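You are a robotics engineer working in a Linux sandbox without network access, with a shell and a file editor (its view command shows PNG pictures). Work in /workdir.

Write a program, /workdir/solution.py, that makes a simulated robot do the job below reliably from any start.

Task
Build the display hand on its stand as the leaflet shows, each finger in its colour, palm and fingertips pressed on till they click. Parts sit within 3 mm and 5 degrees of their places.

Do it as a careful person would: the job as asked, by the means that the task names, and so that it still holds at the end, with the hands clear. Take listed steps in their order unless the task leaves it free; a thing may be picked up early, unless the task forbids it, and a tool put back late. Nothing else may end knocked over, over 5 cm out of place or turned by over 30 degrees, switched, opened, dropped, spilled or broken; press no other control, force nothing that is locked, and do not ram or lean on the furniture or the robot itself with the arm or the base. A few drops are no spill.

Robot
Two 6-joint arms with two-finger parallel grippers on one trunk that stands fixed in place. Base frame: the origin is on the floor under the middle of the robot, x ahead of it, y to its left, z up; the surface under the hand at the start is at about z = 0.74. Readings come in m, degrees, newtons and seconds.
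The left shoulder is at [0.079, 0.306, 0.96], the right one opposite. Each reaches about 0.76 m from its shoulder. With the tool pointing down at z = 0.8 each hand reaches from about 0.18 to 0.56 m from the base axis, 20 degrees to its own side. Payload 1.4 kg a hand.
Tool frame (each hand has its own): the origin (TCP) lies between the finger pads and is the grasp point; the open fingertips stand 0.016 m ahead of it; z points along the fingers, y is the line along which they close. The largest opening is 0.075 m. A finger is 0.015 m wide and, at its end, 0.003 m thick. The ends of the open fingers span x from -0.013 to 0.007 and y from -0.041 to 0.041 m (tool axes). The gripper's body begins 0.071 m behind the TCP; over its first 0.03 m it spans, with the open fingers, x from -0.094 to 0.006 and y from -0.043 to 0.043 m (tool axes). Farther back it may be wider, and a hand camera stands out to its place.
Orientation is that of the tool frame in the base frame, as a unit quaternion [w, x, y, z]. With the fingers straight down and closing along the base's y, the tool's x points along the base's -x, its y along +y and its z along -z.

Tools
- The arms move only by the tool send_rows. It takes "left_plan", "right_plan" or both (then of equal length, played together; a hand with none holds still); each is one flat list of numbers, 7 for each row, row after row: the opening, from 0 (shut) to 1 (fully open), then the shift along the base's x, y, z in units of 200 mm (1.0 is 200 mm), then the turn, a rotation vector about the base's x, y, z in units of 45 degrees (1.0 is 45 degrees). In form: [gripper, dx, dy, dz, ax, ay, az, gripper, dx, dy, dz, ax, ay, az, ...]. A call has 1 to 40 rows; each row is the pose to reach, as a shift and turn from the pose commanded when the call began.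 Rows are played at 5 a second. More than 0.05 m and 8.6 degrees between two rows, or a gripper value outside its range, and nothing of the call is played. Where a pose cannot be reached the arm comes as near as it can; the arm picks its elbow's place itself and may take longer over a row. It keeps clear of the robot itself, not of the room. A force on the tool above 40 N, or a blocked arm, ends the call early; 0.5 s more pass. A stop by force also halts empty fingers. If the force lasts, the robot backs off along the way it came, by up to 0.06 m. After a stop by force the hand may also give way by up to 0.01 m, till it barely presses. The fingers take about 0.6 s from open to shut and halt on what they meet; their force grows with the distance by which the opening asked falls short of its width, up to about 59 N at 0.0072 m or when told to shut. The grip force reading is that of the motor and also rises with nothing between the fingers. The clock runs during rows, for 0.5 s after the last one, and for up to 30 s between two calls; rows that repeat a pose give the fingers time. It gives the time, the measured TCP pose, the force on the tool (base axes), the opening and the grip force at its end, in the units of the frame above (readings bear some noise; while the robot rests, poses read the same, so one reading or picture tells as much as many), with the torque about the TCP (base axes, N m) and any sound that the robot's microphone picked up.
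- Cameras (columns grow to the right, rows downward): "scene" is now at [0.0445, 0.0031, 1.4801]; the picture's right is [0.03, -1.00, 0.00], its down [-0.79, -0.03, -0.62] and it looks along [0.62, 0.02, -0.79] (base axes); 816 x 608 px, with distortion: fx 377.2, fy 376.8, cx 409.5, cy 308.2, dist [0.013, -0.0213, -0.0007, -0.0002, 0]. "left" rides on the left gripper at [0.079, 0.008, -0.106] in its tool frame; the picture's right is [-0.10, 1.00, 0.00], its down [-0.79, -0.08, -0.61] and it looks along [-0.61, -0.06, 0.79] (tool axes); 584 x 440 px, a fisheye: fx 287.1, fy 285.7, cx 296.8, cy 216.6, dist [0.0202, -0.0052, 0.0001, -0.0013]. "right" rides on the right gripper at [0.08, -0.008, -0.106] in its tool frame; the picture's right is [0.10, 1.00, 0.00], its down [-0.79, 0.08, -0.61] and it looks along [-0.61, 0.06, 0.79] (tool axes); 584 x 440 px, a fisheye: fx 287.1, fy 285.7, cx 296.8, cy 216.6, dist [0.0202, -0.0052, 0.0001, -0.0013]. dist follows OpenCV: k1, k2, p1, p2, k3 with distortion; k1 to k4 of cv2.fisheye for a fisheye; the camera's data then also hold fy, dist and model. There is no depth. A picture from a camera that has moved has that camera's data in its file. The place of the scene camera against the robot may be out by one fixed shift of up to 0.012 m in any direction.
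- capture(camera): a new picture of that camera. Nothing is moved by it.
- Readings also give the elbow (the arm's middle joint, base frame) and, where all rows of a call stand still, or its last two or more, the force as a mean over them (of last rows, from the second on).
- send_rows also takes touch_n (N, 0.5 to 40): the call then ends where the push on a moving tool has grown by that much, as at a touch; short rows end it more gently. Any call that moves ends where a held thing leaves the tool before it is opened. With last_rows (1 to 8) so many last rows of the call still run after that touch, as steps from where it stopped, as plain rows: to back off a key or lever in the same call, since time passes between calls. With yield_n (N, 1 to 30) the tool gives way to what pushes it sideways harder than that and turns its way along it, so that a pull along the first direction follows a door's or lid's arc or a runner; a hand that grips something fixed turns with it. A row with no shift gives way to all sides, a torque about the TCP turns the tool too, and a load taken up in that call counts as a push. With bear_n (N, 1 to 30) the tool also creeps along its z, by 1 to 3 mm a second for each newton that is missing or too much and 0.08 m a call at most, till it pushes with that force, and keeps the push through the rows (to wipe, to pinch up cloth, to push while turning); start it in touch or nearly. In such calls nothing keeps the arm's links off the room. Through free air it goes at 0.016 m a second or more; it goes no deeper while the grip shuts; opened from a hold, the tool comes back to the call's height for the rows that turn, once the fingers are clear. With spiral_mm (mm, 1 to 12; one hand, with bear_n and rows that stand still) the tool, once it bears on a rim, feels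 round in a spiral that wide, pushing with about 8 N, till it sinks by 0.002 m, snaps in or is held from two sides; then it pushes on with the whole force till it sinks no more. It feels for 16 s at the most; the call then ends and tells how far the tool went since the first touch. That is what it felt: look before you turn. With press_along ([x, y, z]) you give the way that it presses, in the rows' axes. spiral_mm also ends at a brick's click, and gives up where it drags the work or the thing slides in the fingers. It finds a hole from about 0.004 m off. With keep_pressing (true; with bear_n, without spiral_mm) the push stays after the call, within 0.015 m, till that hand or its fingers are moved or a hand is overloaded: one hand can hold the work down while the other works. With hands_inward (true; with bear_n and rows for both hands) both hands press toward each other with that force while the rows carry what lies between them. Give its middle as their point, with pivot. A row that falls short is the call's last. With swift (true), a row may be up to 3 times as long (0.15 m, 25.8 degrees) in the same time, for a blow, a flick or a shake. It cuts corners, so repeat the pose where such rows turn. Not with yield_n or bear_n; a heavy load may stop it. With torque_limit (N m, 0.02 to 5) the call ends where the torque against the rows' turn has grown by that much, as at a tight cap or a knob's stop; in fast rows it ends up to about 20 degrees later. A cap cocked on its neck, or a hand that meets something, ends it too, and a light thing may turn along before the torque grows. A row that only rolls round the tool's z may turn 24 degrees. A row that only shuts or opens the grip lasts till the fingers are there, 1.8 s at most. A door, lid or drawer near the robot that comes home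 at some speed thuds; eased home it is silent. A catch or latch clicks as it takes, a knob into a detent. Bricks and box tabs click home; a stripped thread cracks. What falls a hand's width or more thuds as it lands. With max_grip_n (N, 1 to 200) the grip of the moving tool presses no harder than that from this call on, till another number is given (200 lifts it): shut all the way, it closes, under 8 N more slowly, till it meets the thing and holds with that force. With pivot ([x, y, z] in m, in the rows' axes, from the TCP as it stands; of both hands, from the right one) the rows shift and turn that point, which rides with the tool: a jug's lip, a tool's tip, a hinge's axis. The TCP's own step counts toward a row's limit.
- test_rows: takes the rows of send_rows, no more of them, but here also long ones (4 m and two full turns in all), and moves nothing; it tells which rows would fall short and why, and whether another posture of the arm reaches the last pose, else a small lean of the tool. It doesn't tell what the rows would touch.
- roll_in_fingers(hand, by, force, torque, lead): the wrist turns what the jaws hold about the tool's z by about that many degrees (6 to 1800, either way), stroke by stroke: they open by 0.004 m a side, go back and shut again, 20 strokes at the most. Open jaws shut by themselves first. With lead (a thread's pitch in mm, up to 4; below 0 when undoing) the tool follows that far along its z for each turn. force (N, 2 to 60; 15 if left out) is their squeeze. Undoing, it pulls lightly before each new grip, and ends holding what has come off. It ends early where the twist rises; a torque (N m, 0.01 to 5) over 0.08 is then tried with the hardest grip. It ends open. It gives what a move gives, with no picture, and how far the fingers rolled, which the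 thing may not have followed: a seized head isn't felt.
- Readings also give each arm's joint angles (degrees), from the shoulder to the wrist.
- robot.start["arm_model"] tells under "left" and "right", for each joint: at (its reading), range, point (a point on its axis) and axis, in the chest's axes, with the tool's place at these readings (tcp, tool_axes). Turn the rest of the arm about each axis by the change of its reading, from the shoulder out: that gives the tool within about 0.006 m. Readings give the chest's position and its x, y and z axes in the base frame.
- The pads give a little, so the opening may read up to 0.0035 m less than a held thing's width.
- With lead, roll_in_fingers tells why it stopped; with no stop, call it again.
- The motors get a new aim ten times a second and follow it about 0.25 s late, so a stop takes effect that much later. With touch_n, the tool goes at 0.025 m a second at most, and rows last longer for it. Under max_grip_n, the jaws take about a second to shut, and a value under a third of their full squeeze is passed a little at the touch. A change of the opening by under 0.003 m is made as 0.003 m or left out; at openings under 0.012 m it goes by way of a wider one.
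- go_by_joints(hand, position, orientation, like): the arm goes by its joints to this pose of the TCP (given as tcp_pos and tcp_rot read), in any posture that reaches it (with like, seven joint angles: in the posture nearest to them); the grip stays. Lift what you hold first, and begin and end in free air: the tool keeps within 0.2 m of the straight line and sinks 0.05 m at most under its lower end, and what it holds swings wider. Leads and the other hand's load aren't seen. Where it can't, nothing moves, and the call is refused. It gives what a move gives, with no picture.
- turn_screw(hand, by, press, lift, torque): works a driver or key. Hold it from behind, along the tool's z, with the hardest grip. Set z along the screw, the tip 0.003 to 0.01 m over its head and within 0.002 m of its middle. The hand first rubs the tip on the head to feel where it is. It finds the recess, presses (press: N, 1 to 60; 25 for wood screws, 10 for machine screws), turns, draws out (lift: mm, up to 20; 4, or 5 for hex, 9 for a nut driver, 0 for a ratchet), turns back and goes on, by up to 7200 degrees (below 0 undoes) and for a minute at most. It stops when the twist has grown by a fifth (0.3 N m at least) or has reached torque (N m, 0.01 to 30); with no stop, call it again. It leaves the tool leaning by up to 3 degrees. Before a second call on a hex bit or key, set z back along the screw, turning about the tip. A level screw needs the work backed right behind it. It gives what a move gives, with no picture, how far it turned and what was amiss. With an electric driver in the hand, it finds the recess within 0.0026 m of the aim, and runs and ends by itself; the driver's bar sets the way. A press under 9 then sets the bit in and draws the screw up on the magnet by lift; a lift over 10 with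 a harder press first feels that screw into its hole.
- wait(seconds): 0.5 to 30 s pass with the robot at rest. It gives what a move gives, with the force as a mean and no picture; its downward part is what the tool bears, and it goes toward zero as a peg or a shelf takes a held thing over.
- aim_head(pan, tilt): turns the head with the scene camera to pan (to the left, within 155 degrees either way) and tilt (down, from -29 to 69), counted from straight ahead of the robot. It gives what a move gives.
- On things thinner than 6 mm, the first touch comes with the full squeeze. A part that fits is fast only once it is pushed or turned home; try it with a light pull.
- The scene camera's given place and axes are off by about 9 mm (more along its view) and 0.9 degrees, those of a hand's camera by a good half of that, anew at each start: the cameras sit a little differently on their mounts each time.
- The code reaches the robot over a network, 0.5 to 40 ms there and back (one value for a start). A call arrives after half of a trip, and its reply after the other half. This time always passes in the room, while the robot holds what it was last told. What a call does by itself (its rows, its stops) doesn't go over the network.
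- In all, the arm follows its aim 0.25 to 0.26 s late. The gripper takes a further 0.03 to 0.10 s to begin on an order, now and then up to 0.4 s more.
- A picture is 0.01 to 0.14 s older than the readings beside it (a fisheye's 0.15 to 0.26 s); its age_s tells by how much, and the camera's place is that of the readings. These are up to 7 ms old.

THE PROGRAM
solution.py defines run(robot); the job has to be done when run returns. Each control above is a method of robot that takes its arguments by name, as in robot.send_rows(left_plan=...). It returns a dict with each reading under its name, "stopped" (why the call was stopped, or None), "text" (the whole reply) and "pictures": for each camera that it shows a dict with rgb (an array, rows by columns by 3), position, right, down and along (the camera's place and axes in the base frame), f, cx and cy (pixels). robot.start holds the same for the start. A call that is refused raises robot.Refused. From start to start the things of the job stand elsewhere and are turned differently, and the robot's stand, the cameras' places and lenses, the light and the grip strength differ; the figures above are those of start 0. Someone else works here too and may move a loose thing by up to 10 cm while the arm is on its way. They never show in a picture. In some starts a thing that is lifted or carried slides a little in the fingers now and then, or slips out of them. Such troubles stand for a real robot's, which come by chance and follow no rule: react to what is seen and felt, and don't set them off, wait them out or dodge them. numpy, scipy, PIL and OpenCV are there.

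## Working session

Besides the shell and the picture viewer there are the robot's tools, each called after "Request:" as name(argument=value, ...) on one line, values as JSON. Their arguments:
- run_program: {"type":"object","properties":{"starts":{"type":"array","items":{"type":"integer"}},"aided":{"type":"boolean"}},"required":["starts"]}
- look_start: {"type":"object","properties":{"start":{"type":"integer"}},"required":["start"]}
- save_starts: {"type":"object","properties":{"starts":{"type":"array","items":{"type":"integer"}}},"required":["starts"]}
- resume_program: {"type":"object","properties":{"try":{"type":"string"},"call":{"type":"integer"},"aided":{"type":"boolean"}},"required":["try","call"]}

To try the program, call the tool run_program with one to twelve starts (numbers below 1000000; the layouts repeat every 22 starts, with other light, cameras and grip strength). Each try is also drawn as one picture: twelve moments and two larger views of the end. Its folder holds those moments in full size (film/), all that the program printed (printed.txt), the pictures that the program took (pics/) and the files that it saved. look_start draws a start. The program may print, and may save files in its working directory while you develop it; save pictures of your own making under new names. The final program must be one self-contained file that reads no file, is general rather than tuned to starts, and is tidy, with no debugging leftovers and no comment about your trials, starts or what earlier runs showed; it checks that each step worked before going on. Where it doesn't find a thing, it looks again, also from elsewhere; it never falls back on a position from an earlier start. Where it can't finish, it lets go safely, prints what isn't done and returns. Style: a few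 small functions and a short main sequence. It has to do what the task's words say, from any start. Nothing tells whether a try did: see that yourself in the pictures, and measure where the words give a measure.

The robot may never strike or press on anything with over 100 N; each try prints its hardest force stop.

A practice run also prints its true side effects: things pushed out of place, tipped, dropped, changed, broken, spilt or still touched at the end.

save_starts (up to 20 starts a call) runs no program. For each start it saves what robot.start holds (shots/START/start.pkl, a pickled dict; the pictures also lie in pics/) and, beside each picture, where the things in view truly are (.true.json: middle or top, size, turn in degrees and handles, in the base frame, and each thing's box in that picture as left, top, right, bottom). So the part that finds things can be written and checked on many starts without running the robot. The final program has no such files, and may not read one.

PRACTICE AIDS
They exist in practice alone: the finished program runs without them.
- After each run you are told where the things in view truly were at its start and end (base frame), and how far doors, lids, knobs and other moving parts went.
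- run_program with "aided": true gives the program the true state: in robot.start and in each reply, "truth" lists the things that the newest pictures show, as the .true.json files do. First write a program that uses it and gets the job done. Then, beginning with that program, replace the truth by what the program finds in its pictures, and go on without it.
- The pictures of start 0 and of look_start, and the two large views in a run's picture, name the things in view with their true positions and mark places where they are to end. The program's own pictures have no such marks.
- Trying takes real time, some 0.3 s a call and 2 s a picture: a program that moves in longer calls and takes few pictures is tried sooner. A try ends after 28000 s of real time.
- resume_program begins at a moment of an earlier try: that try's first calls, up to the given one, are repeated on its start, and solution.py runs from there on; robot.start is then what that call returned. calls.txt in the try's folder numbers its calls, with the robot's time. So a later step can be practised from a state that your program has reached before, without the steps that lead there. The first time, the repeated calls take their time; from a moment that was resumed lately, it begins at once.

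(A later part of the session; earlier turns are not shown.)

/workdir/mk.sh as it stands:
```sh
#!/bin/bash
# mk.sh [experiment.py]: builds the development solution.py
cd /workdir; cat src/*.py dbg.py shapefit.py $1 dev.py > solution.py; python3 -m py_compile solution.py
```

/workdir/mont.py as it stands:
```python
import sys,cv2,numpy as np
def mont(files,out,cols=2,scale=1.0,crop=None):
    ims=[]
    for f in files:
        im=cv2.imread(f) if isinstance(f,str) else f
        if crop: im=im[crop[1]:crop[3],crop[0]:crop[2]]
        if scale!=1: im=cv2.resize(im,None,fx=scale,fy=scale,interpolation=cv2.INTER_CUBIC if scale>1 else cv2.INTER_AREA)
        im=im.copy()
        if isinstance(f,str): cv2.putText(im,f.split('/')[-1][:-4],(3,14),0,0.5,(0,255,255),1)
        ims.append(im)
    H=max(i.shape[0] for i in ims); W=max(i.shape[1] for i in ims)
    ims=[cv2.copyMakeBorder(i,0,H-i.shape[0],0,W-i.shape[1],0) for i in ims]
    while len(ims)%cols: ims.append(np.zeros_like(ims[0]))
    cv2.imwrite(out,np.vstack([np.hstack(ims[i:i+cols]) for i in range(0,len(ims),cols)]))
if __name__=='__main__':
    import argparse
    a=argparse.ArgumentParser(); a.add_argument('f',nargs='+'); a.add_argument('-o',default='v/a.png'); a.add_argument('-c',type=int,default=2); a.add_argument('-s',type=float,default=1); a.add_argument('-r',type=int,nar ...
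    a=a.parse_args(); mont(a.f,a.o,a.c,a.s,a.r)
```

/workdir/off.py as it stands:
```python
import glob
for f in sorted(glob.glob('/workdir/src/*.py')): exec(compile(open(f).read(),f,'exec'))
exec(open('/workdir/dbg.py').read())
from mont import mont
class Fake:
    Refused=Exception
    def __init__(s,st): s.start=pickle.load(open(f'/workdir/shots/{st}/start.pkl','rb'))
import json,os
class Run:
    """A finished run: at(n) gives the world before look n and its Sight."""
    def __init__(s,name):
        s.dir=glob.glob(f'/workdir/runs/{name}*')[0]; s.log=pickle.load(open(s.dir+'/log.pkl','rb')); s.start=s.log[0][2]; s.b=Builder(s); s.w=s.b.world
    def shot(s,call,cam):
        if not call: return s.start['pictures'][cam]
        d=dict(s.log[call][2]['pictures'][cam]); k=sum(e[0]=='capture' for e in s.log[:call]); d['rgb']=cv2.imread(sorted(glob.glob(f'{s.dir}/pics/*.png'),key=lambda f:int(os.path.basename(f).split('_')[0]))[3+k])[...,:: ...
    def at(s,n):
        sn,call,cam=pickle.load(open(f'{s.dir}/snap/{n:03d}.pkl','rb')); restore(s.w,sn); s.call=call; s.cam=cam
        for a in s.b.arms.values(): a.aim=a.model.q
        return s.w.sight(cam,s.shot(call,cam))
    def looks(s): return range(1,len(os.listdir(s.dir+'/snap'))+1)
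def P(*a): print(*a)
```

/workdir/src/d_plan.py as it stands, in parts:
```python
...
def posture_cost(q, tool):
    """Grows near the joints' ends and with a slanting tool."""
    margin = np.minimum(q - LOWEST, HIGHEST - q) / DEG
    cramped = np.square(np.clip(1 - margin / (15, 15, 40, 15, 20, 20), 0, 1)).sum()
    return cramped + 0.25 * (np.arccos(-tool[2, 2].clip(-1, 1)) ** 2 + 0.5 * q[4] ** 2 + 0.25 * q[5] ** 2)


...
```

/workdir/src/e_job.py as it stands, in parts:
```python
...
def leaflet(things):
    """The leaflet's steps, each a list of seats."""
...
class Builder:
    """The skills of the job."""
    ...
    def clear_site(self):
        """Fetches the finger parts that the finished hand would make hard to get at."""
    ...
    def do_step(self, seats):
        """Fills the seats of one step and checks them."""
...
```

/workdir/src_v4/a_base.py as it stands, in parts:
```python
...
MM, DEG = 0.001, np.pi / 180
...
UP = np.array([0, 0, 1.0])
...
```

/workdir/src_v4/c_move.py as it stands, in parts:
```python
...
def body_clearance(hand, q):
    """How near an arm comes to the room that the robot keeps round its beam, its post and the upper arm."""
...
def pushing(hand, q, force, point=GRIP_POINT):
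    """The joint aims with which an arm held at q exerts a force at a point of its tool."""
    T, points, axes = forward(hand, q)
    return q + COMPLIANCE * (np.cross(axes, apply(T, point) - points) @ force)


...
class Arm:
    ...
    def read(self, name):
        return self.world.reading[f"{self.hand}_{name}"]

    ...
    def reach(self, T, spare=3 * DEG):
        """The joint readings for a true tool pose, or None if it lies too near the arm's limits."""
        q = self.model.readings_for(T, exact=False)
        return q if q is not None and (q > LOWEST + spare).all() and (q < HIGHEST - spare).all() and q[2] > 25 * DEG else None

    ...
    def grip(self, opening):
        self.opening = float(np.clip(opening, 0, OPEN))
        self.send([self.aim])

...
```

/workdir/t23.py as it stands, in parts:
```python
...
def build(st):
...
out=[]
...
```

```bash
cd /workdir; cat > t48.py <<'E'
exec(open('t23.py').read().split("if __name__")[0])
_c=carry
def carry2(b,m,seat=None):
    if m.cost>2 and seat:
        for nm,w in(('take',m.take),('put',m.put)):
            arm=b.arms[m.grip.hand]; q=arm.reach(w.tool)
            print(m.thing.name,m.grip.hand,m.grip.hold,nm,'cost %.2f'%w.cost,'posture %.2f'%max(posture_cost(x,w.tool) for x in(q,w.hover)),q/DEG,'body %.0f'%(1000*min(body_clearance(arm.hand,x) for x in(q,w.hover,pushing(arm.hand,q,-w.place.push*UP)))),w.tool[:3,3])
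    _c(b,m,seat)
Builder.carry=carry2
for st in map(int,sys.argv[1:]):
    b=build(st); b.clear_site()
    for seats in leaflet(b.things): b.do_step(seats)
    print(st,out); out.clear()
E
OMP_NUM_THREADS=1 python3 t48.py 7 18
```

```text
fingertip 3 right Hold(x=0, lean=80, skew=0) take cost 2.68 posture 0.78 [  67.82   53.13   81.08   41.98    9.25 -112.49] body 13 [0.3  0.12 0.76]
fingertip 3 right Hold(x=0, lean=80, skew=0) put cost 1.48 posture 1.24 [ 16.23  50.9   65.76  62.05 -80.   -88.69] body 171 [ 0.47 -0.02  0.92]
7 ['DRAG 3 r [-0.73 -0.18 -0.66] [0.  0.  1.7]', '3:l90/210~', '1:l70(1.2)', '5:r-50(1.7)', '4:l-60(1.5)', '3:r80(4.2)', '2:r-90~', '2:l70(1.2)']
fingertip 1 right Hold(x=0, lean=90, skew=0) take cost 0.61 posture 0.35 [ 13.3   72.95  39.09  67.96  -0.   -23.33] body 129 [ 0.53 -0.21  0.76]
fingertip 1 right Hold(x=0, lean=90, skew=0) put cost 2.10 posture 1.47 [  2.61  34.03 127.25 -71.28 -83.39   0.  ] body 126 [ 0.45 -0.12  0.92]
18 ['3:r-70~', 'sp:r40(1.3)', '5:l80(1.1)', '3:l60(1.4)', '2:l-60(1.5)', '1:r90(2.7)', '4:l115/90~', '4:l70(1.2)']
```

```bash
cd /workdir; sleep 200; cat plan24a.txt plan24b.txt | cut -c1-250 | grep -E '^(11|13|14|15|16|4) '; pkill -f t23.py; ./mk.sh; cat s.sh tips.sh
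```

```text
11 110s DRAG 2 l [-0.53  0.17 -0.83] [-10.16   3.17   1.7 ] | lr:l50(1.7) 1:l-50(1.3) 4:r90(1.1) 3:r70(1.4) 5:l-90~ 5:r70(1.1) 2:l90/270~ 2:r60(1.2)
13 117s 1:r-90~ | 4:l80(1.1) 1:r-60(1.4) 5:l80(1.4) 2:r-90~ 2:l70(1.2) 3:l-50> 3:r10(0.4)
14 155s lp:r50> DRAG 1 l [ 0.55  0.08 -0.83] [10.54  1.51  1.7 ] DRAG 1 l [ 0.69  0.11 -0.72] [10.52  1.62  1.7 ] | p:l80> r:r40(1.5) sg:r0> 5:r90(1.2) 3:r80(1.4) 2:l60(2.1) 4:l-50> 4:l30(0.8) 1:l-50> 1:l30(0.8)
15 136s DRAG 1 l [ 0.56 -0.06 -0.83] [10.58 -1.16  1.7 ] | p:r50(1.3) 5:l80(1.1) 4:r-60(1.3) 2:r60(1.3) 3:r110~ 3:l70(1.1) 1:l115/270~ 1:l70(1.2)
#!/bin/bash
# s.sh run...: the notable lines
for r in "$@"; do for d in /workdir/runs/$r*; do echo "== $(basename $d) seated $(grep -c SEATED $d/out.txt) $(grep '^real' $d/out.txt)"; grep -v 'heard: snap' $d/out.txt | grep -E 'MISS|UNSEEN|SLIP|NOT TAKEN|FREE|DRAG|OVERVIEW|NOW|stop\[|!|Error|Stuck|END \[.+\]' | sed 's/  */ /g; s/\[ /[/g; s/ \]/]/g' | cut -c1-${W:-150} | head -${N:-30}; grep Stopped $d/printed.txt; done; done
#!/bin/bash
# tips.sh run [from]: compact log of the tips
awk -v F="${2:-MOVE fingertip.*seat}" '$0~F{on=1} on' $(ls -d /workdir/runs/$1*)/out.txt | sed 's/  */ /g; s/\[ /[/g; s/ \]/]/g' | grep -v 'heard' | awk '/^ look/{ h=($0~/held/)? $11 : "-"; printf " L%s(c%s n%s h%s)",$2,$4,$6,(index($0,"held")? substr($0,index($0,"held")+5,4):"-"); next} /dip/{printf " %s",$0; next} /click/{printf " %s/%s",$2,$4; next} {print $0}' | cut -c1-${W:-190}
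```

Request:
run_program(starts=[15,16,17,18,19,20,0,1,5,7], aided=true)

```text
start 15: the program ran to its end; ended at 894 s after 497 calls; force stops 0; side effects: none; picture: runs/029_start15/film.png
truly, at the start (base frame, m): hand stand middle [0.341, -0.108, 0.777], turned 96.0 degrees; cuff middle [0.562, 0.071, 0.752], turned -9.0 degrees; wrist ring middle [0.379, -0.464, 0.747], turned -75.0 degrees; long finger segment middle [0.415, 0.343, 0.757], turned 121.0 degrees; long finger segment middle [0.536, -0.106, 0.755], turned -67.0 degrees; short finger segment middle [0.625, 0.248, 0.749], turned 124.0 degrees; long finger segment middle [0.445, -0.339, 0.758], turned -101.0 degrees; short finger segment middle [0.333, 0.277, 0.751], turned 179.0 degrees; long finger segment middle [0.432, 0.227, 0.756], turned 146.0 degrees; short finger segment middle [0.549, -0.205, 0.749], turned 103.0 degrees; long finger segment middle [0.587, -0.097, 0.752], turned -57.0 degrees; short finger segment middle [0.464, -0.094, 0.747], turned -54.0 degrees; palm middle [0.715, -0.144, 0.809], turned -88.0 degrees; fingertip middle [0.538, -0.054, 0.749], turned -19.0 degrees; fingertip middle [0.53, -0.162, 0.749], turned 169.0 degrees; fingertip middle [0.392, 0.115, 0.749], turned -36.0 degrees
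truly, at the end (base frame, m): hand stand middle [0.341, -0.108, 0.777], turned 96.0 degrees; cuff middle [0.341, -0.108, 0.766], turned -31.0 degrees; wrist ring middle [0.341, -0.108, 0.785], turned -11.0 degrees; long finger segment middle [0.333, -0.047, 0.846], turned 65.0 degrees; long finger segment middle [0.337, -0.072, 0.878], turned -87.0 degrees; short finger segment middle [0.337, -0.073, 0.903], turned 49.0 degrees; long finger segment middle [0.34, -0.096, 0.881], turned 6.0 degrees; short finger segment middle [0.339, -0.096, 0.91], turned 151.0 degrees; long finger segment middle [0.342, -0.12, 0.879], turned 105.0 degrees; short finger segment middle [0.342, -0.12, 0.904], turned -89.0 degrees; long finger segment middle [0.345, -0.144, 0.875], turned 10.0 degrees; short finger segment middle [0.345, -0.144, 0.895], turned -150.0 degrees; palm middle [0.339, -0.096, 0.862], turned -83.0 degrees; fingertip middle [0.339, -0.096, 0.931], turned 75.0 degrees; fingertip middle [0.342, -0.12, 0.924], turned 80.0 degrees; fingertip middle [0.334, -0.047, 0.874], turned 94.0 degrees

start 16: the program ran to its end; ended at 414 s after 267 calls; force stops 1, the hardest at 40 N; side effects: none; picture: runs/029_start16/film.png
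truly, at the start (base frame, m): hand stand middle [0.516, 0.136, 0.777], turned -67.0 degrees; cuff middle [0.388, 0.266, 0.752], turned 63.0 degrees; wrist ring middle [0.505, -0.211, 0.747], turned 89.0 degrees; long finger segment middle [0.305, 0.204, 0.757], turned 117.0 degrees; long finger segment middle [0.409, 0.079, 0.755], turned -137.0 degrees; short finger segment middle [0.551, 0.342, 0.749], turned -95.0 degrees; long finger segment middle [0.379, 0.171, 0.758], turned 169.0 degrees; short finger segment middle [0.337, -0.035, 0.751], turned -7.0 degrees; long finger segment middle [0.362, 0.015, 0.756], turned 131.0 degrees; short finger segment middle [0.579, -0.307, 0.749], turned 156.0 degrees; long finger segment middle [0.288, -0.124, 0.752], turned 89.0 degrees; short finger segment middle [0.44, 0.353, 0.747], turned 176.0 degrees; palm middle [0.703, -0.082, 0.809], turned -64.0 degrees; fingertip middle [0.537, 0.271, 0.749], turned -9.0 degrees; fingertip middle [0.389, -0.258, 0.749], turned -174.0 degrees; fingertip middle [0.391, 0.379, 0.749], turned -50.0 degrees
truly, at the end (base frame, m): hand stand middle [0.533, 0.157, 0.777], turned -77.0 degrees; cuff middle [0.534, 0.158, 0.766], turned 75.0 degrees; wrist ring middle [0.534, 0.158, 0.785], turned 108.0 degrees; long finger segment middle [0.305, 0.204, 0.757], turned 117.0 degrees; long finger segment middle [0.371, 0.064, 0.755], turned -128.0 degrees; short finger segment middle [0.551, 0.342, 0.749], turned -95.0 degrees; long finger segment middle [0.379, 0.171, 0.758], turned 169.0 degrees; short finger segment middle [0.337, -0.035, 0.751], turned -7.0 degrees; long finger segment middle [0.356, 0.009, 0.756], turned 131.0 degrees; short finger segment middle [0.579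, -0.307, 0.749], turned 156.0 degrees; long finger segment middle [0.288, -0.124, 0.752], turned 89.0 degrees; short finger segment middle [0.44, 0.353, 0.747], turned 176.0 degrees; palm middle [0.669, -0.095, 0.752], turned -81.0 degrees; fingertip middle [0.537, 0.271, 0.749], turned -9.0 degrees; fingertip middle [0.389, -0.258, 0.749], turned -174.0 degrees; fingertip middle [0.391, 0.379, 0.749], turned -50.0 degrees
Stopped: the palm can't be found. Not fitted: palm, long orange segment, long red segment, long yellow segment, long green segment, long purple segment, short red segment, short yellow segment, short green segment, short purple segment, fingertip, fingertip, fingertip, fingertip, fingertip.

start 17: the program ran to its end; ended at 851 s after 455 calls; force stops 0; side effects: none; picture: runs/029_start17/film.png
truly, at the start (base frame, m): hand stand middle [0.478, -0.03, 0.777], turned -106.0 degrees; cuff middle [0.462, 0.126, 0.752], turned -177.0 degrees; wrist ring middle [0.45, -0.526, 0.747], turned -128.0 degrees; long finger segment middle [0.379, -0.215, 0.757], turned 179.0 degrees; long finger segment middle [0.317, -0.055, 0.755], turned -75.0 degrees; short finger segment middle [0.612, -0.143, 0.749], turned 134.0 degrees; long finger segment middle [0.674, -0.083, 0.758], turned 74.0 degrees; short finger segment middle [0.287, 0.317, 0.751], turned 106.0 degrees; long finger segment middle [0.669, 0.069, 0.756], turned -15.0 degrees; short finger segment middle [0.602, -0.023, 0.749], turned 126.0 degrees; long finger segment middle [0.369, -0.363, 0.752], turned 144.0 degrees; short finger segment middle [0.391, 0.102, 0.747], turned -69.0 degrees; palm middle [0.531, -0.267, 0.809], turned -86.0 degrees; fingertip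 middle [0.405, 0.248, 0.749], turned 29.0 degrees; fingertip middle [0.375, 0.058, 0.749], turned 37.0 degrees; fingertip middle [0.502, 0.183, 0.749], turned 20.0 degrees
truly, at the end (base frame, m): hand stand middle [0.478, -0.03, 0.777], turned -106.0 degrees; cuff middle [0.478, -0.029, 0.766], turned 165.0 degrees; wrist ring middle [0.478, -0.03, 0.785], turned -159.0 degrees; long finger segment middle [0.495, 0.029, 0.846], turned 178.0 degrees; long finger segment middle [0.488, 0.004, 0.878], turned -95.0 degrees; short finger segment middle [0.488, 0.005, 0.903], turned -178.0 degrees; long finger segment middle [0.482, -0.019, 0.881], turned 113.0 degrees; short finger segment middle [0.481, -0.018, 0.91], turned 143.0 degrees; long finger segment middle [0.475, -0.042, 0.879], turned -73.0 degrees; short finger segment middle [0.475, -0.041, 0.904], turned 155.0 degrees; long finger segment middle [0.468, -0.064, 0.875], turned -129.0 degrees; short finger segment middle [0.468, -0.064, 0.895], turned -42.0 degrees; palm middle [0.481, -0.018, 0.862], turned -106.0 degrees; fingertip middle [0.495, 0.029, 0.874], turned 119.0 degrees; fingertip middle [0.488, 0.004, 0.922], turned 121.0 degrees; fingertip middle [0.481, -0.019, 0.931], turned 57.0 degrees

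start 18: the program ran to its end; ended at 791 s after 465 calls; force stops 0; side effects: none; picture: runs/029_start18/film.png
truly, at the start (base frame, m): hand stand middle [0.45, -0.093, 0.777], turned 86.0 degrees; cuff middle [0.447, 0.134, 0.752], turned -163.0 degrees; wrist ring middle [0.453, -0.228, 0.747], turned 97.0 degrees; long finger segment middle [0.414, 0.389, 0.757], turned 153.0 degrees; long finger segment middle [0.329, -0.15, 0.755], turned 173.0 degrees; short finger segment middle [0.51, 0.205, 0.749], turned 123.0 degrees; long finger segment middle [0.59, -0.162, 0.758], turned -90.0 degrees; short finger segment middle [0.589, 0.027, 0.751], turned -102.0 degrees; long finger segment middle [0.36, 0.312, 0.756], turned -24.0 degrees; short finger segment middle [0.671, -0.176, 0.749], turned 132.0 degrees; long finger segment middle [0.611, -0.434, 0.752], turned -44.0 degrees; short finger segment middle [0.383, 0.269, 0.747], turned -43.0 degrees; palm middle [0.552, -0.295, 0.809], turned -63.0 degrees; fingertip middle [0.58, 0.161, 0.749], turned 110.0 degrees; fingertip middle [0.54, -0.059, 0.749], turned -120.0 degrees; fingertip middle [0.511, 0.097, 0.749], turned 119.0 degrees
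truly, at the end (base frame, m): hand stand middle [0.45, -0.093, 0.777], turned 86.0 degrees; cuff middle [0.45, -0.093, 0.766], turned 177.0 degrees; wrist ring middle [0.45, -0.093, 0.785], turned 45.0 degrees; long finger segment middle [0.455, -0.031, 0.846], turned 73.0 degrees; long finger segment middle [0.453, -0.057, 0.878], turned -149.0 degrees; short finger segment middle [0.453, -0.057, 0.903], turned 72.0 degrees; long finger segment middle [0.451, -0.081, 0.881], turned -49.0 degrees; short finger segment middle [0.451, -0.081, 0.91], turned -110.0 degrees; long finger segment middle [0.45, -0.105, 0.879], turned -27.0 degrees; short finger segment middle [0.45, -0.105, 0.904], turned -170.0 degrees; long finger segment middle [0.448, -0.128, 0.875], turned 44.0 degrees; short finger segment middle [0.448, -0.128, 0.895], turned -49.0 degrees; palm middle [0.451, -0.08, 0.862], turned -94.0 degrees; fingertip middle [0.451, -0.081, 0.931], turned -110.0 degrees; fingertip middle [0.448, -0.129, 0.914], turned 108.0 degrees; fingertip middle [0.453, -0.057, 0.922], turned 71.0 degrees

start 19: the program ran to its end; ended at 468 s after 281 calls; force stops 0; side effects: none; picture: runs/029_start19/film.png
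truly, at the start (base frame, m): hand stand middle [0.496, 0.037, 0.777], turned -90.0 degrees; cuff middle [0.351, -0.005, 0.752], turned -38.0 degrees; wrist ring middle [0.386, -0.289, 0.747], turned -121.0 degrees; long finger segment middle [0.591, -0.003, 0.757], turned -61.0 degrees; long finger segment middle [0.371, -0.118, 0.755], turned -37.0 degrees; short finger segment middle [0.606, 0.153, 0.749], turned 46.0 degrees; long finger segment middle [0.318, -0.389, 0.758], turned 37.0 degrees; short finger segment middle [0.426, 0.164, 0.751], turned -174.0 degrees; long finger segment middle [0.461, 0.282, 0.756], turned 34.0 degrees; short finger segment middle [0.493, -0.154, 0.749], turned 90.0 degrees; long finger segment middle [0.516, -0.101, 0.752], turned 176.0 degrees; short finger segment middle [0.352, 0.393, 0.747], turned -130.0 degrees; palm middle [0.671, -0.056, 0.809], turned -100.0 degrees; fingertip middle [0.478, 0.362, 0.749], turned -121.0 degrees; fingertip middle [0.513, 0.15, 0.749], turned -176.0 degrees; fingertip middle [0.644, 0.299, 0.749], turned 106.0 degrees
truly, at the end (base frame, m): hand stand middle [0.537, 0.112, 0.777], turned -94.0 degrees; cuff middle [0.537, 0.112, 0.766], turned -130.0 degrees; wrist ring middle [0.538, 0.112, 0.785], turned -33.0 degrees; long finger segment middle [0.573, 0.024, 0.757], turned -65.0 degrees; long finger segment middle [0.371, -0.118, 0.755], turned -37.0 degrees; short finger segment middle [0.606, 0.153, 0.749], turned 46.0 degrees; long finger segment middle [0.318, -0.389, 0.758], turned 37.0 degrees; short finger segment middle [0.359, 0.194, 0.751], turned -179.0 degrees; long finger segment middle [0.461, 0.282, 0.756], turned 34.0 degrees; short finger segment middle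 [0.493, -0.154, 0.749], turned 90.0 degrees; long finger segment middle [0.516, -0.101, 0.752], turned 176.0 degrees; short finger segment middle [0.352, 0.393, 0.747], turned -130.0 degrees; palm middle [0.663, -0.076, 0.752], turned -98.0 degrees; fingertip middle [0.478, 0.362, 0.749], turned -121.0 degrees; fingertip middle [0.373, 0.238, 0.748], turned 86.0 degrees; fingertip middle [0.596, 0.253, 0.748], turned 35.0 degrees
Stopped: the palm can't be found. Not fitted: palm, long orange segment, long red segment, long yellow segment, long green segment, long purple segment, short red segment, short yellow segment, short green segment, short purple segment, fingertip, fingertip, fingertip, fingertip, fingertip.

start 20: the program ran to its end; ended at 1243 s after 721 calls; force stops 1, the hardest at 40 N; side effects: none; picture: runs/029_start20/film.png
truly, at the start (base frame, m): hand stand middle [0.475, -0.125, 0.777], turned -9.0 degrees; cuff middle [0.604, 0.264, 0.752], turned 100.0 degrees; wrist ring middle [0.297, -0.162, 0.747], turned -23.0 degrees; long finger segment middle [0.438, 0.214, 0.757], turned -38.0 degrees; long finger segment middle [0.336, -0.324, 0.755], turned 100.0 degrees; short finger segment middle [0.493, 0.342, 0.749], turned -159.0 degrees; long finger segment middle [0.505, -0.016, 0.758], turned -92.0 degrees; short finger segment middle [0.34, -0.087, 0.751], turned 11.0 degrees; long finger segment middle [0.51, 0.238, 0.756], turned -37.0 degrees; short finger segment middle [0.382, -0.487, 0.749], turned 88.0 degrees; long finger segment middle [0.425, -0.266, 0.752], turned -110.0 degrees; short finger segment middle [0.553, 0.098, 0.747], turned -82.0 degrees; palm middle [0.556, -0.284, 0.809],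 turned -120.0 degrees; fingertip middle [0.626, 0.054, 0.749], turned -3.0 degrees; fingertip middle [0.384, 0.08, 0.749], turned -178.0 degrees; fingertip middle [0.444, 0.014, 0.749], turned 65.0 degrees
truly, at the end (base frame, m): hand stand middle [0.475, -0.125, 0.777], turned -9.0 degrees; cuff middle [0.474, -0.125, 0.766], turned 75.0 degrees; wrist ring middle [0.474, -0.125, 0.785], turned -78.0 degrees; long finger segment middle [0.51, -0.13, 0.878], turned 110.0 degrees; short finger segment middle [0.51, -0.13, 0.903], turned 102.0 degrees; long finger segment middle [0.486, -0.127, 0.881], turned -92.0 degrees; short finger segment middle [0.486, -0.127, 0.91], turned -62.0 degrees; long finger segment middle [0.462, -0.123, 0.879], turned -60.0 degrees; short finger segment middle [0.463, -0.123, 0.904], turned 140.0 degrees; long finger segment middle [0.439, -0.12, 0.875], turned -120.0 degrees; short finger segment middle [0.439, -0.12, 0.895], turned -92.0 degrees; palm middle [0.487, -0.127, 0.862], turned 171.0 degrees; fingertip middle [0.487, -0.127, 0.931], turned -137.0 degrees; fingertip middle [0.463, -0.123, 0.925], turned 161.0 degrees; fingertip middle [0.439, -0.119, 0.914], turned 123.0 degrees; fingertip middle [0.51, -0.13, 0.922], turned -174.0 degrees

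start 0: the program ran to its end; ended at 78 s after 21 calls; force stops 0; side effects: none; picture: runs/029_start0/film.png
truly, at the start (base frame, m): hand stand middle [0.476, -0.042, 0.777], turned -95.0 degrees; cuff middle [0.325, 0.005, 0.752], turned -53.0 degrees; wrist ring middle [0.423, -0.303, 0.747], turned 41.0 degrees; long finger segment middle [0.346, -0.074, 0.757], turned 131.0 degrees; long finger segment middle [0.562, -0.266, 0.755], turned -97.0 degrees; short finger segment middle [0.488, -0.18, 0.749], turned 12.0 degrees; long finger segment middle [0.416, -0.158, 0.758], turned -103.0 degrees; short finger segment middle [0.46, 0.37, 0.751], turned -42.0 degrees; long finger segment middle [0.369, 0.114, 0.756], turned -92.0 degrees; short finger segment middle [0.421, -0.418, 0.749], turned 13.0 degrees; long finger segment middle [0.366, -0.266, 0.752], turned -19.0 degrees; short finger segment middle [0.427, 0.234, 0.747], turned -82.0 degrees; palm middle [0.629, -0.149, 0.809], turned -69.0 degrees; fingertip middle [0.36, 0.375, 0.749], turned -177.0 degrees; fingertip middle [0.506, 0.138, 0.749], turned -61.0 degrees; fingertip middle [0.442, 0.131, 0.749], turned 160.0 degrees
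truly, at the end (base frame, m): hand stand middle [0.476, -0.042, 0.777], turned -95.0 degrees; cuff middle [0.325, 0.005, 0.752], turned -53.0 degrees; wrist ring middle [0.423, -0.303, 0.747], turned 41.0 degrees; long finger segment middle [0.346, -0.074, 0.757], turned 131.0 degrees; long finger segment middle [0.562, -0.266, 0.755], turned -97.0 degrees; short finger segment middle [0.488, -0.18, 0.749], turned 12.0 degrees; long finger segment middle [0.416, -0.158, 0.758], turned -103.0 degrees; short finger segment middle [0.46, 0.37, 0.751], turned -42.0 degrees; long finger segment middle [0.369, 0.114, 0.756], turned -92.0 degrees; short finger segment middle [0.421, -0.418, 0.749], turned 13.0 degrees; long finger segment middle [0.366, -0.266, 0.752], turned -19.0 degrees; short finger segment middle [0.427, 0.234, 0.747], turned -82.0 degrees; palm middle [0.629, -0.149, 0.809], turned -69.0 degrees; fingertip middle [0.36, 0.375, 0.749], turned -177.0 degrees; fingertip middle [0.506, 0.138, 0.749], turned -61.0 degrees; fingertip middle [0.442, 0.131, 0.749], turned 160.0 degrees
Stopped: the fingertip 4 can't be reached. Not fitted: cuff, wrist ring, palm, long orange segment, long red segment, long yellow segment, long green segment, long purple segment, short red segment, short yellow segment, short green segment, short purple segment, fingertip, fingertip, fingertip, fingertip, fingertip.

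start 1: the program ran to its end; ended at 1031 s after 610 calls; force stops 0; side effects: none; picture: runs/029_start1/film.png
truly, at the start (base frame, m): hand stand middle [0.488, 0.061, 0.777], turned -105.0 degrees; cuff middle [0.258, 0.207, 0.752], turned 49.0 degrees; wrist ring middle [0.284, -0.314, 0.747], turned -3.0 degrees; long finger segment middle [0.329, 0.384, 0.757], turned 54.0 degrees; long finger segment middle [0.375, -0.109, 0.755], turned 160.0 degrees; short finger segment middle [0.612, 0.034, 0.749], turned 83.0 degrees; long finger segment middle [0.391, 0.046, 0.758], turned -75.0 degrees; short finger segment middle [0.517, 0.346, 0.751], turned -158.0 degrees; long finger segment middle [0.489, 0.475, 0.756], turned -113.0 degrees; short finger segment middle [0.544, -0.333, 0.749], turned -98.0 degrees; long finger segment middle [0.369, 0.185, 0.752], turned 158.0 degrees; short finger segment middle [0.483, 0.209, 0.747], turned 66.0 degrees; palm middle [0.463, -0.131, 0.809], turned -76.0 degrees; fingertip middle [0.265, 0.32, 0.749], turned -75.0 degrees; fingertip middle [0.519, -0.214, 0.749], turned -126.0 degrees; fingertip middle [0.367, 0.342, 0.749], turned 94.0 degrees
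truly, at the end (base frame, m): hand stand middle [0.488, 0.061, 0.777], turned -105.0 degrees; cuff middle [0.487, 0.061, 0.766], turned -8.0 degrees; wrist ring middle [0.487, 0.061, 0.785], turned -18.0 degrees; long finger segment middle [0.504, 0.12, 0.846], turned 124.0 degrees; long finger segment middle [0.497, 0.095, 0.878], turned 128.0 degrees; short finger segment middle [0.497, 0.095, 0.903], turned -162.0 degrees; long finger segment middle [0.491, 0.072, 0.881], turned -113.0 degrees; short finger segment middle [0.491, 0.072, 0.91], turned -172.0 degrees; long finger segment middle [0.484, 0.049, 0.879], turned -175.0 degrees; short finger segment middle [0.484, 0.049, 0.904], turned -51.0 degrees; long finger segment middle [0.478, 0.026, 0.875], turned 147.0 degrees; short finger segment middle [0.478, 0.026, 0.895], turned -9.0 degrees; palm middle [0.491, 0.073, 0.862], turned -106.0 degrees; fingertip middle [0.498, 0.095, 0.922], turned 131.0 degrees; fingertip middle [0.485, 0.049, 0.925], turned -106.0 degrees; fingertip middle [0.504, 0.12, 0.874], turned 106.0 degrees

start 5: the program ran to its end; ended at 438 s after 261 calls; force stops 0; side effects: none; picture: runs/029_start5/film.png
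truly, at the start (base frame, m): hand stand middle [0.513, 0.081, 0.777], turned 153.0 degrees; cuff middle [0.415, 0.21, 0.752], turned -85.0 degrees; wrist ring middle [0.369, -0.227, 0.747], turned -161.0 degrees; long finger segment middle [0.595, 0.247, 0.757], turned -173.0 degrees; long finger segment middle [0.506, -0.03, 0.755], turned 52.0 degrees; short finger segment middle [0.393, 0.512, 0.749], turned 71.0 degrees; long finger segment middle [0.564, -0.195, 0.758], turned -167.0 degrees; short finger segment middle [0.534, 0.266, 0.751], turned -126.0 degrees; long finger segment middle [0.351, 0.286, 0.756], turned -97.0 degrees; short finger segment middle [0.318, 0.042, 0.749], turned -131.0 degrees; long finger segment middle [0.303, 0.145, 0.752], turned -138.0 degrees; short finger segment middle [0.371, 0.367, 0.747], turned -177.0 degrees; palm middle [0.693, -0.026, 0.809], turned -125.0 degrees; fingertip middle [0.328, 0.202, 0.749], turned 55.0 degrees; fingertip middle [0.424, -0.138, 0.749], turned -22.0 degrees; fingertip middle [0.385, 0.06, 0.749], turned 61.0 degrees
truly, at the end (base frame, m): hand stand middle [0.528, 0.135, 0.777], turned -178.0 degrees; cuff middle [0.528, 0.135, 0.766], turned 18.0 degrees; wrist ring middle [0.528, 0.135, 0.785], turned -88.0 degrees; long finger segment middle [0.595, 0.247, 0.757], turned -173.0 degrees; long finger segment middle [0.514, -0.014, 0.755], turned 56.0 degrees; short finger segment middle [0.393, 0.512, 0.749], turned 71.0 degrees; long finger segment middle [0.564, -0.195, 0.758], turned -167.0 degrees; short finger segment middle [0.534, 0.266, 0.751], turned -126.0 degrees; long finger segment middle [0.351, 0.286, 0.756], turned -97.0 degrees; short finger segment middle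 [0.318, 0.042, 0.749], turned -131.0 degrees; long finger segment middle [0.303, 0.145, 0.752], turned -138.0 degrees; short finger segment middle [0.371, 0.367, 0.747], turned -177.0 degrees; palm middle [0.658, -0.023, 0.752], turned -115.0 degrees; fingertip middle [0.328, 0.202, 0.749], turned 55.0 degrees; fingertip middle [0.424, -0.138, 0.749], turned -22.0 degrees; fingertip middle [0.385, 0.06, 0.749], turned 61.0 degrees
Stopped: the palm can't be found. Not fitted: palm, long orange segment, long red segment, long yellow segment, long green segment, long purple segment, short red segment, short yellow segment, short green segment, short purple segment, fingertip, fingertip, fingertip, fingertip, fingertip.

start 7: the program ran to its end; ended at 1044 s after 619 calls; force stops 1, the hardest at 40 N; side effects: none; picture: runs/029_start7/film.png
truly, at the start (base frame, m): hand stand middle [0.464, 0.005, 0.777], turned 106.0 degrees; cuff middle [0.326, 0.224, 0.752], turned -119.0 degrees; wrist ring middle [0.337, -0.211, 0.747], turned -117.0 degrees; long finger segment middle [0.511, 0.224, 0.757], turned 177.0 degrees; long finger segment middle [0.5, -0.272, 0.755], turned -32.0 degrees; short finger segment middle [0.254, -0.138, 0.749], turned -162.0 degrees; long finger segment middle [0.223, 0.086, 0.758], turned -35.0 degrees; short finger segment middle [0.352, 0.036, 0.751], turned 167.0 degrees; long finger segment middle [0.403, 0.373, 0.756], turned 22.0 degrees; short finger segment middle [0.325, -0.404, 0.749], turned -18.0 degrees; long finger segment middle [0.353, -0.031, 0.752], turned 164.0 degrees; short finger segment middle [0.248, 0.003, 0.747], turned -97.0 degrees; palm middle [0.592, -0.161, 0.809],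 turned -93.0 degrees; fingertip middle [0.273, 0.293, 0.749], turned -75.0 degrees; fingertip middle [0.198, -0.099, 0.749], turned 150.0 degrees; fingertip middle [0.466, 0.192, 0.749], turned -159.0 degrees
truly, at the end (base frame, m): hand stand middle [0.467, 0.014, 0.777], turned 114.0 degrees; cuff middle [0.466, 0.014, 0.766], turned -33.0 degrees; wrist ring middle [0.466, 0.014, 0.785], turned 164.0 degrees; long finger segment middle [0.442, 0.07, 0.846], turned 157.0 degrees; long finger segment middle [0.452, 0.047, 0.878], turned 11.0 degrees; short finger segment middle [0.452, 0.047, 0.903], turned -116.0 degrees; long finger segment middle [0.461, 0.025, 0.881], turned 54.0 degrees; short finger segment middle [0.462, 0.025, 0.91], turned 171.0 degrees; long finger segment middle [0.471, 0.003, 0.879], turned -58.0 degrees; short finger segment middle [0.471, 0.003, 0.904], turned 131.0 degrees; long finger segment middle [0.481, -0.019, 0.875], turned -159.0 degrees; short finger segment middle [0.481, -0.019, 0.895], turned -104.0 degrees; palm middle [0.462, 0.025, 0.862], turned -66.0 degrees; fingertip middle [0.442, 0.07, 0.874], turned 137.0 degrees; fingertip middle [0.481, -0.019, 0.914], turned 117.0 degrees; fingertip middle [0.452, 0.047, 0.922], turned 84.0 degrees
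```

```bash
cd /workdir; for s in 16 19 5; do echo == $s; awk '/MOVE palm/{on=1} on' runs/029_start$s/out.txt | sed 's/  */ /g; s/\[ /[/g; s/ \]/]/g' | cut -c1-170 | head -32; done
```

```text
== 16
MOVE palm r50 seat 0 cost 0.3 0.2 h 0 from [0.71 -0.1] call 83
 look 29 call 85 r 0 min 0.00 d 0.0 0.00
 look 30 call 87 r 1 min 0.80 d 1.4 0.19
 look 31 call 94 r 0 min 0.00 d 0.0 0.00
 NOT TAKEN width 0.0357
 NOW palm [0.71 -0.09 0.77] [0. 0. 1.] 
 true palm [703. -82. 809.] yaw -64.0 tilt 0 z [740. 879.] | est-true [-1.88 -0.44 0.13] tilt 0.0
MOVE palm r90 seat 0 cost 0.6 0.6 h 0 from [0.71 -0.09] call 94
 look 32 call 96 r 0 min 0.00 d 0.0 0.00
 look 33 call 98 r 0 min 0.00 d 0.0 0.00
 took width 0.005
 look 34 call 102 r 0 min 0.00 d 0.0 0.00 held 0.00 d[0. 0. 0.] [0. 0. 0.]
 look 35 call 104 r 0 min 0.00 d 0.0 0.00 held 0.00 d[0. 0. 0.] [0. 0. 0.]
 look 36 call 105 s 7 min 0.92 d 0.0 0.00 held 0.00 d[0. 0. 0.] [0. 0. 0.]
 look 37 call 110 r 0 min 0.00 d 0.0 0.00 held 0.00 d[0. 0. 0.] [0. 0. 0.]
 look 38 call 111 s 6 min 0.91 d 0.0 0.00 held 0.00 d[0. 0. 0.] [0. 0. 0.]
 look 39 call 116 r 0 min 0.00 d 0.0 0.00 held 0.00 d[0. 0. 0.] [0. 0. 0.]
 look 40 call 117 s 7 min 0.91 d 0.0 0.00 held 0.00 d[0. 0. 0.] [0. 0. 0.]
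 dip [4.94 -4.8 -17.17]
 ! 126 stopped in row 15 (right hand): the arm was blocked; the commanded pose is now the measured one []
 click False pushes 4
 MISS (0, 0) [2.94 -12.09 -4.55] [-5.9, -7.6, 7.3]
 look 41 call 128 r 0 min 0.00 d 0.0 0.00 held 0.00 d[0. 0. 0.] [0. 0. 0.]
 look 42 call 129 s 7 min 0.87 d 0.0 0.00 held 0.00 d[0. 0. 0.] [0. 0. 0.]
 look 43 call 134 r 0 min 0.00 d 0.0 0.00 held 0.00 d[0. 0. 0.] [0. 0. 0.] lost ['short red segment']
 look 44 call 135 s 7 min 0.93 d 0.0 0.00 held 0.00 d[0. 0. 0.] [0. 0. 0.]
 look 45 call 140 r 0 min 0.00 d 0.0 0.00 held 0.00 d[0. 0. 0.] [0. 0. 0.] lost ['short red segment']
 look 46 call 141 s 7 min 0.94 d 0.0 0.00 held 0.00 d[0. 0. 0.] [0. 0. 0.]
 dip [8.75 -14.36 -30.41]
 click False pushes 1
 MISS (0, 0) [21.31 -38.33 -94.53] [1.1, 1.7, -3.5]
 look 47 call 151 r 0 min 0.00 d 0.0 0.00 held 0.00 d[0. 0. 0.] [0. 0. 0.]
== 19
MOVE palm r50 seat 0 cost 0.3 0.3 h 0 from [0.66 -0.07] call 105
 look 34 call 108 r 8 min 0.68 d 2.2 0.21
 look 35 call 110 r 8 min 0.60 d 1.1 0.17
 look 36 call 117 r 8 min 0.65 d 0.5 0.04
 NOT TAKEN width 0.0357
 NOW palm [0.66 -0.07 0.77] [0. 0. 1.] 
 true palm [671. -56. 809.] yaw -100.0 tilt 0 z [740. 879.] | est-true [-7.44 1.4 0.35] tilt 0.0
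MOVE palm l70 seat 0 cost 0.4 0.4 h 0 from [0.66 -0.07] call 117
 look 37 call 121 l 1 min 0.90 d 2.6 0.33
 look 38 call 123 l 0 min 0.00 d 0.0 0.00
 took width 0.005
 look 39 call 130 l 1 min 0.91 d 0.5 0.10 held 0.00 d[0. 0. 0.] [0. 0. 0.]
 look 40 call 132 l 0 min 0.00 d 0.0 0.00 held 0.00 d[0. 0. 0.] [0. 0. 0.]
 look 41 call 133 s 10 min 0.82 d 0.0 0.00 held 0.93 d[2.33 -1.31 -5.18] [0.38 2.24 -0.48]
 look 42 call 138 l 0 min 0.00 d 0.0 0.00 held 0.00 d[0. 0. 0.] [0. 0. 0.]
 look 43 call 139 s 9 min 0.79 d 0.0 0.00 held 0.00 d[0.01 0.03 -0.02] [-0.01 0.01 0.01]
 dip [-1.56 -5.85 -11.03]
 ! 146 stopped in row 13 (left hand): the arm was blocked; the commanded pose is now the measured one []
 click False pushes 4
 MISS (0, 0) [-4.81 -1.96 -1.84] [-4.1, 3.2, 4.5]
 look 44 call 148 l 0 min 0.00 d 0.0 0.00 held 0.00 d[0. 0. 0.] [0. 0. 0.] lost ['long orange segment']
 look 45 call 149 s 8 min 0.94 d 0.0 0.00 held 0.00 d[-0. 0.01 -0.] [-0. 0. 0.]
 look 46 call 154 l 1 min 0.92 d 0.8 0.13 held 0.00 d[0.03 -0.01 -0.07] [0. 0.03 -0.] lost ['long orange segment']
 look 47 call 155 s 8 min 0.86 d 0.0 0.00 held 0.00 d[0. 0. -0.] [-0. 0. 0.]
 look 48 call 160 l 2 min 0.90 d 0.6 0.08 held 0.00 d[-0. -0.02 0.01] [0.01 -0.01 -0.01]
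 look 49 call 161 s 8 min 0.86 d 0.0 0.00 held 0.00 d[-0. -0. 0.] [0. -0. -0.]
 dip [-14.27 -31.05 -18.82]
 click False pushes 1
 MISS (0, 0) [-16.1 -56.89 -59.49] [2.5, -1.5, -2.7]
 look 50 call 171 l 0 min 0.00 d 0.0 0.00 held 0.00 d[0. 0. 0.] [0. 0. 0.] lost ['long orange segment']
 look 51 call 172 s 8 min 0.93 d 0.0 0.00 held 0.00 d[-0. -0. 0.] [0. -0. -0.]
 look 52 call 177 l 0 min 0.00 d 0.0 0.00 held 0.00 d[0. 0. 0.] [0. 0. 0.] lost ['long orange segment']
== 5
MOVE palm r70 seat 0 cost 0.7 0.7 h 0 from [0.69 -0.04] call 75
 look 25 call 77 r 0 min 0.00 d 0.0 0.00
 look 26 call 79 r 0 min 0.00 d 0.0 0.00
 took width 0.0053
 look 27 call 85 r 1 min 0.87 d 1.1 0.18 held 0.00 d[0. 0. 0.] [0. 0. 0.]
 look 28 call 87 r 1 min 0.66 d 0.4 0.10 held 0.00 d[0. 0. 0.] [0. 0. 0.]
 look 29 call 88 s 14 min 0.82 d 0.0 0.00 held 0.82 d[2.26 2.43 -5.73] [-0.81 2.75 0.93]
 look 30 call 93 r 1 min 0.71 d 0.4 0.06 held 0.00 d[0.01 -0. -0.03] [0. 0.01 -0.]
 look 31 call 94 s 14 min 0.86 d 0.0 0.00 held 0.88 d[2.71 2. -15.3] [0.2 6.38 1.05]
 look 32 call 98 r 1 min 0.48 d 0.5 0.09 held 0.00 d[-0.01 -0.02 -0.05] [-0.01 0.01 -0.01]
 look 33 call 99 s 14 min 0.84 d 0.0 0.00 held 0.84 d[1.47 0.42 -17.56] [-0.81 7.41 0.11]
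 dip [-1.61 -2.27 -9.53]
 ! 110 stopped in row 12 (right hand): the arm was blocked; the commanded pose is now the measured one []
 click False pushes 4
 MISS (0, 0) [-2.99 -1.75 2.39] [-5.1, -3.1, 2.9]
 look 34 call 112 r 0 min 0.00 d 0.0 0.00 held 0.00 d[0. 0. 0.] [0. 0. 0.]
 look 35 call 113 s 14 min 0.75 d 0.0 0.00 held 0.86 d[-1.54 0.82 -20.43] [-1.12 8.5 0.41]
 look 36 call 118 r 0 min 0.00 d 0.0 0.00 held 0.00 d[0. 0. 0.] [0. 0. 0.]
 look 37 call 119 s 14 min 0.86 d 0.0 0.00 held 0.86 d[-3.93 0.58 -20.02] [1.48 9.9 0.01]
 look 38 call 124 r 0 min 0.00 d 0.0 0.00 held 0.00 d[0. 0. 0.] [0. 0. 0.]
 look 39 call 125 s 14 min 0.76 d 0.0 0.00 held 0.82 d[-10.48 -2.43 -28.44] [-1.06 13.91 -0.86]
 dip [-6.99 -13.91 -33.72]
 click False pushes 2
 MISS (0, 0) [-3.46 -17.24 -28.45] [3.1, 2.0, 2.0]
 look 40 call 136 r 0 min 0.00 d 0.0 0.00 held 0.00 d[0. 0. 0.] [0. 0. 0.]
 look 41 call 137 s 12 min 0.82 d 0.0 0.00 held 0.83 d[-32.55 0.85 -36.84] [-1.81 23.03 2.06]
 look 42 call 142 r 0 min 0.00 d 0.0 0.00 held 0.00 d[0. 0. 0.] [0. 0. 0.]
 look 43 call 143 s 11 min 0.47 d 0.0 0.00 held 0.47 d[-3.61 1.66 -2.71] [0.28 1.21 0.91]
 look 44 call 146 r 0 min 0.00 d 0.0 0.00 held 0.00 d[0. 0. 0.] [0. 0. 0.]
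 look 45 call 147 s 11 min 0.59 d 0.0 0.00 held 0.59 d[-2.5 1.82 -1.43] [0.16 1.14 1.28]
 dip [2.39 -1.69 -12.21]
 ! 153 None ['the right forearm leant on something, up to 25 N']
```

```bash
cd /workdir; for d in runs/02[0-39]_*; do awk -v D=$(basename $d) '/^MOVE/{on=0} /MOVE palm/{on=1; printf "%s%s %s %s %s %s|",(n++?"\n":""),D,$3,$4,$(NF-3),$(NF-2)} on&&/NOT TAKEN|MISS/{printf " %s",$1} on&&/click/{printf " %s/%s",$2,$4} on&&/held/{s=substr($0,index($0,"held")); gsub(/[][d]/," ",s); split(s,a," "); if(a[3]>0) printf " %s:%s",$5,a[8]} END{if(n)print ""}' $d/out.txt; done | cut -c1-170
```

```text
021_start14 l80 stop[0.46 -0.2 ]|
021_start14 l30 seat [0.46 0.46]| l:0.48 l:-0.04 l:0.05 l:0.01 True/3
021_start21 r50 stop[0.3 0.68 -0.17]|
021_start21 l30 seat [0.3 0.22]| l:-0.8 l:-0.04 True/3
021_start3 r50 seat 0.48 -0.19]| r:-0.24 r:-0.01 r:0. r:3.62 MISS r:0. True/3
021_start4 r40 stop[0.3 -0.1 ]|
021_start4 l20 seat [0.3 0.16]| l:-0.05 True/3
021_start5 r70 seat 0.69 -0.03]| True/3
021_start6 r30 seat 0.56 -0.14]| r:0.03 True/2
021_start7 r30 seat 0.6 -0.17]| r:0.05 r:0.08 r:0.06 True/4
021_start8 r10 seat 0.5 -0.19]| r:0.01 r:-0.02 True/4
023_start10 r30 seat 0.6 -0.09]| r:0.01 True/2
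023_start11 r50 seat 0.6 -0.19]| r:0.17 True/3
023_start12 l30 seat 0.47 -0.06]| l:-0.08 l:0.03 l:0.11 l:0.05 True/4
023_start13 r40 seat -0.2 ]| r:0.17 r:0.02 True/4
023_start14 l80 stop[0.46 -0.2 ]| NOT
023_start14 l80 stop[0.46 -0.2 ]|
023_start14 l30 seat [0.45 0.46]| l:-0.02 True/3
023_start21 r50 stop[0.3 0.68 -0.17]|
023_start21 l30 seat [0.3 0.22]| l:-0.05 True/4
023_start3 r50 seat 0.48 -0.19]| r:0.04 True/3
023_start4 r40 stop[0.3 -0.1 ]| r:-0.52
023_start4 l30 seat [0.31 0.16]| l:-0.31 True/3
023_start7 r30 seat 0.6 -0.17]| r:-0.19 r:-0.07 True/3
023_start9 l30 seat [0.55 0.05]| l:-0.01 l:0.02 True/4
029_start1 l40 seat 0.47 -0.14]| l:-0. s:0.02 s:0.04 s:0.02 True/4
029_start15 r50 seat 0.73 -0.15]| r:0.52 r:0.05 s:0.01 s:-0.01 True/4
029_start16 r50 seat -0.1 ]| NOT
029_start16 r90 seat 0.71 -0.09]| False/4 MISS False/1 MISS False/1 MISS False/1 MISS False/1 MISS False/1 MISS
029_start16 l90 seat 0.7 -0.09]| NOT
029_start17 r30 seat 0.53 -0.28]| r:-0.11 r:-0.02 s:0.01 r:0.02 True/4
029_start18 r20 seat -0.3 ]| s:0. s:0.01 True/3
029_start19 r50 seat 0.66 -0.07]| NOT
029_start19 l70 seat 0.66 -0.07]| s:-0.48 s:0.01 False/4 MISS l:-0. False/1 MISS l:0.01 False/1 MISS False/1 MISS False/1 MISS False/1 MISS
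029_start19 r90 seat 0.66 -0.07]| NOT
029_start20 r20 seat -0.3 ]| r:-0.01 r:-0.07 r:-0. s:0.2 True/3
029_start5 r70 seat 0.69 -0.04]| s:0.93 r:-0. s:1.05 s:0.11 False/4 MISS False/2 MISS False/1 MISS s:1.18 False/1 MISS s:1.59 False/1 MISS False/3 MISS
029_start5 l50 seat 0. ]| NOT
029_start5 l70 seat 0.62 -0.01]| NOT
029_start7 r30 seat 0.6 -0.17]| r:-0. s:0. s:-0.01 True/2
```

```bash
cd /workdir; python3 mont.py runs/029_start5/see/02[5-9].jpg runs/029_start5/see/03[13].jpg runs/029_start5/see/03[57].jpg -c 3 -s 0.45 -o v/a.png
```

```text
(no output)
```

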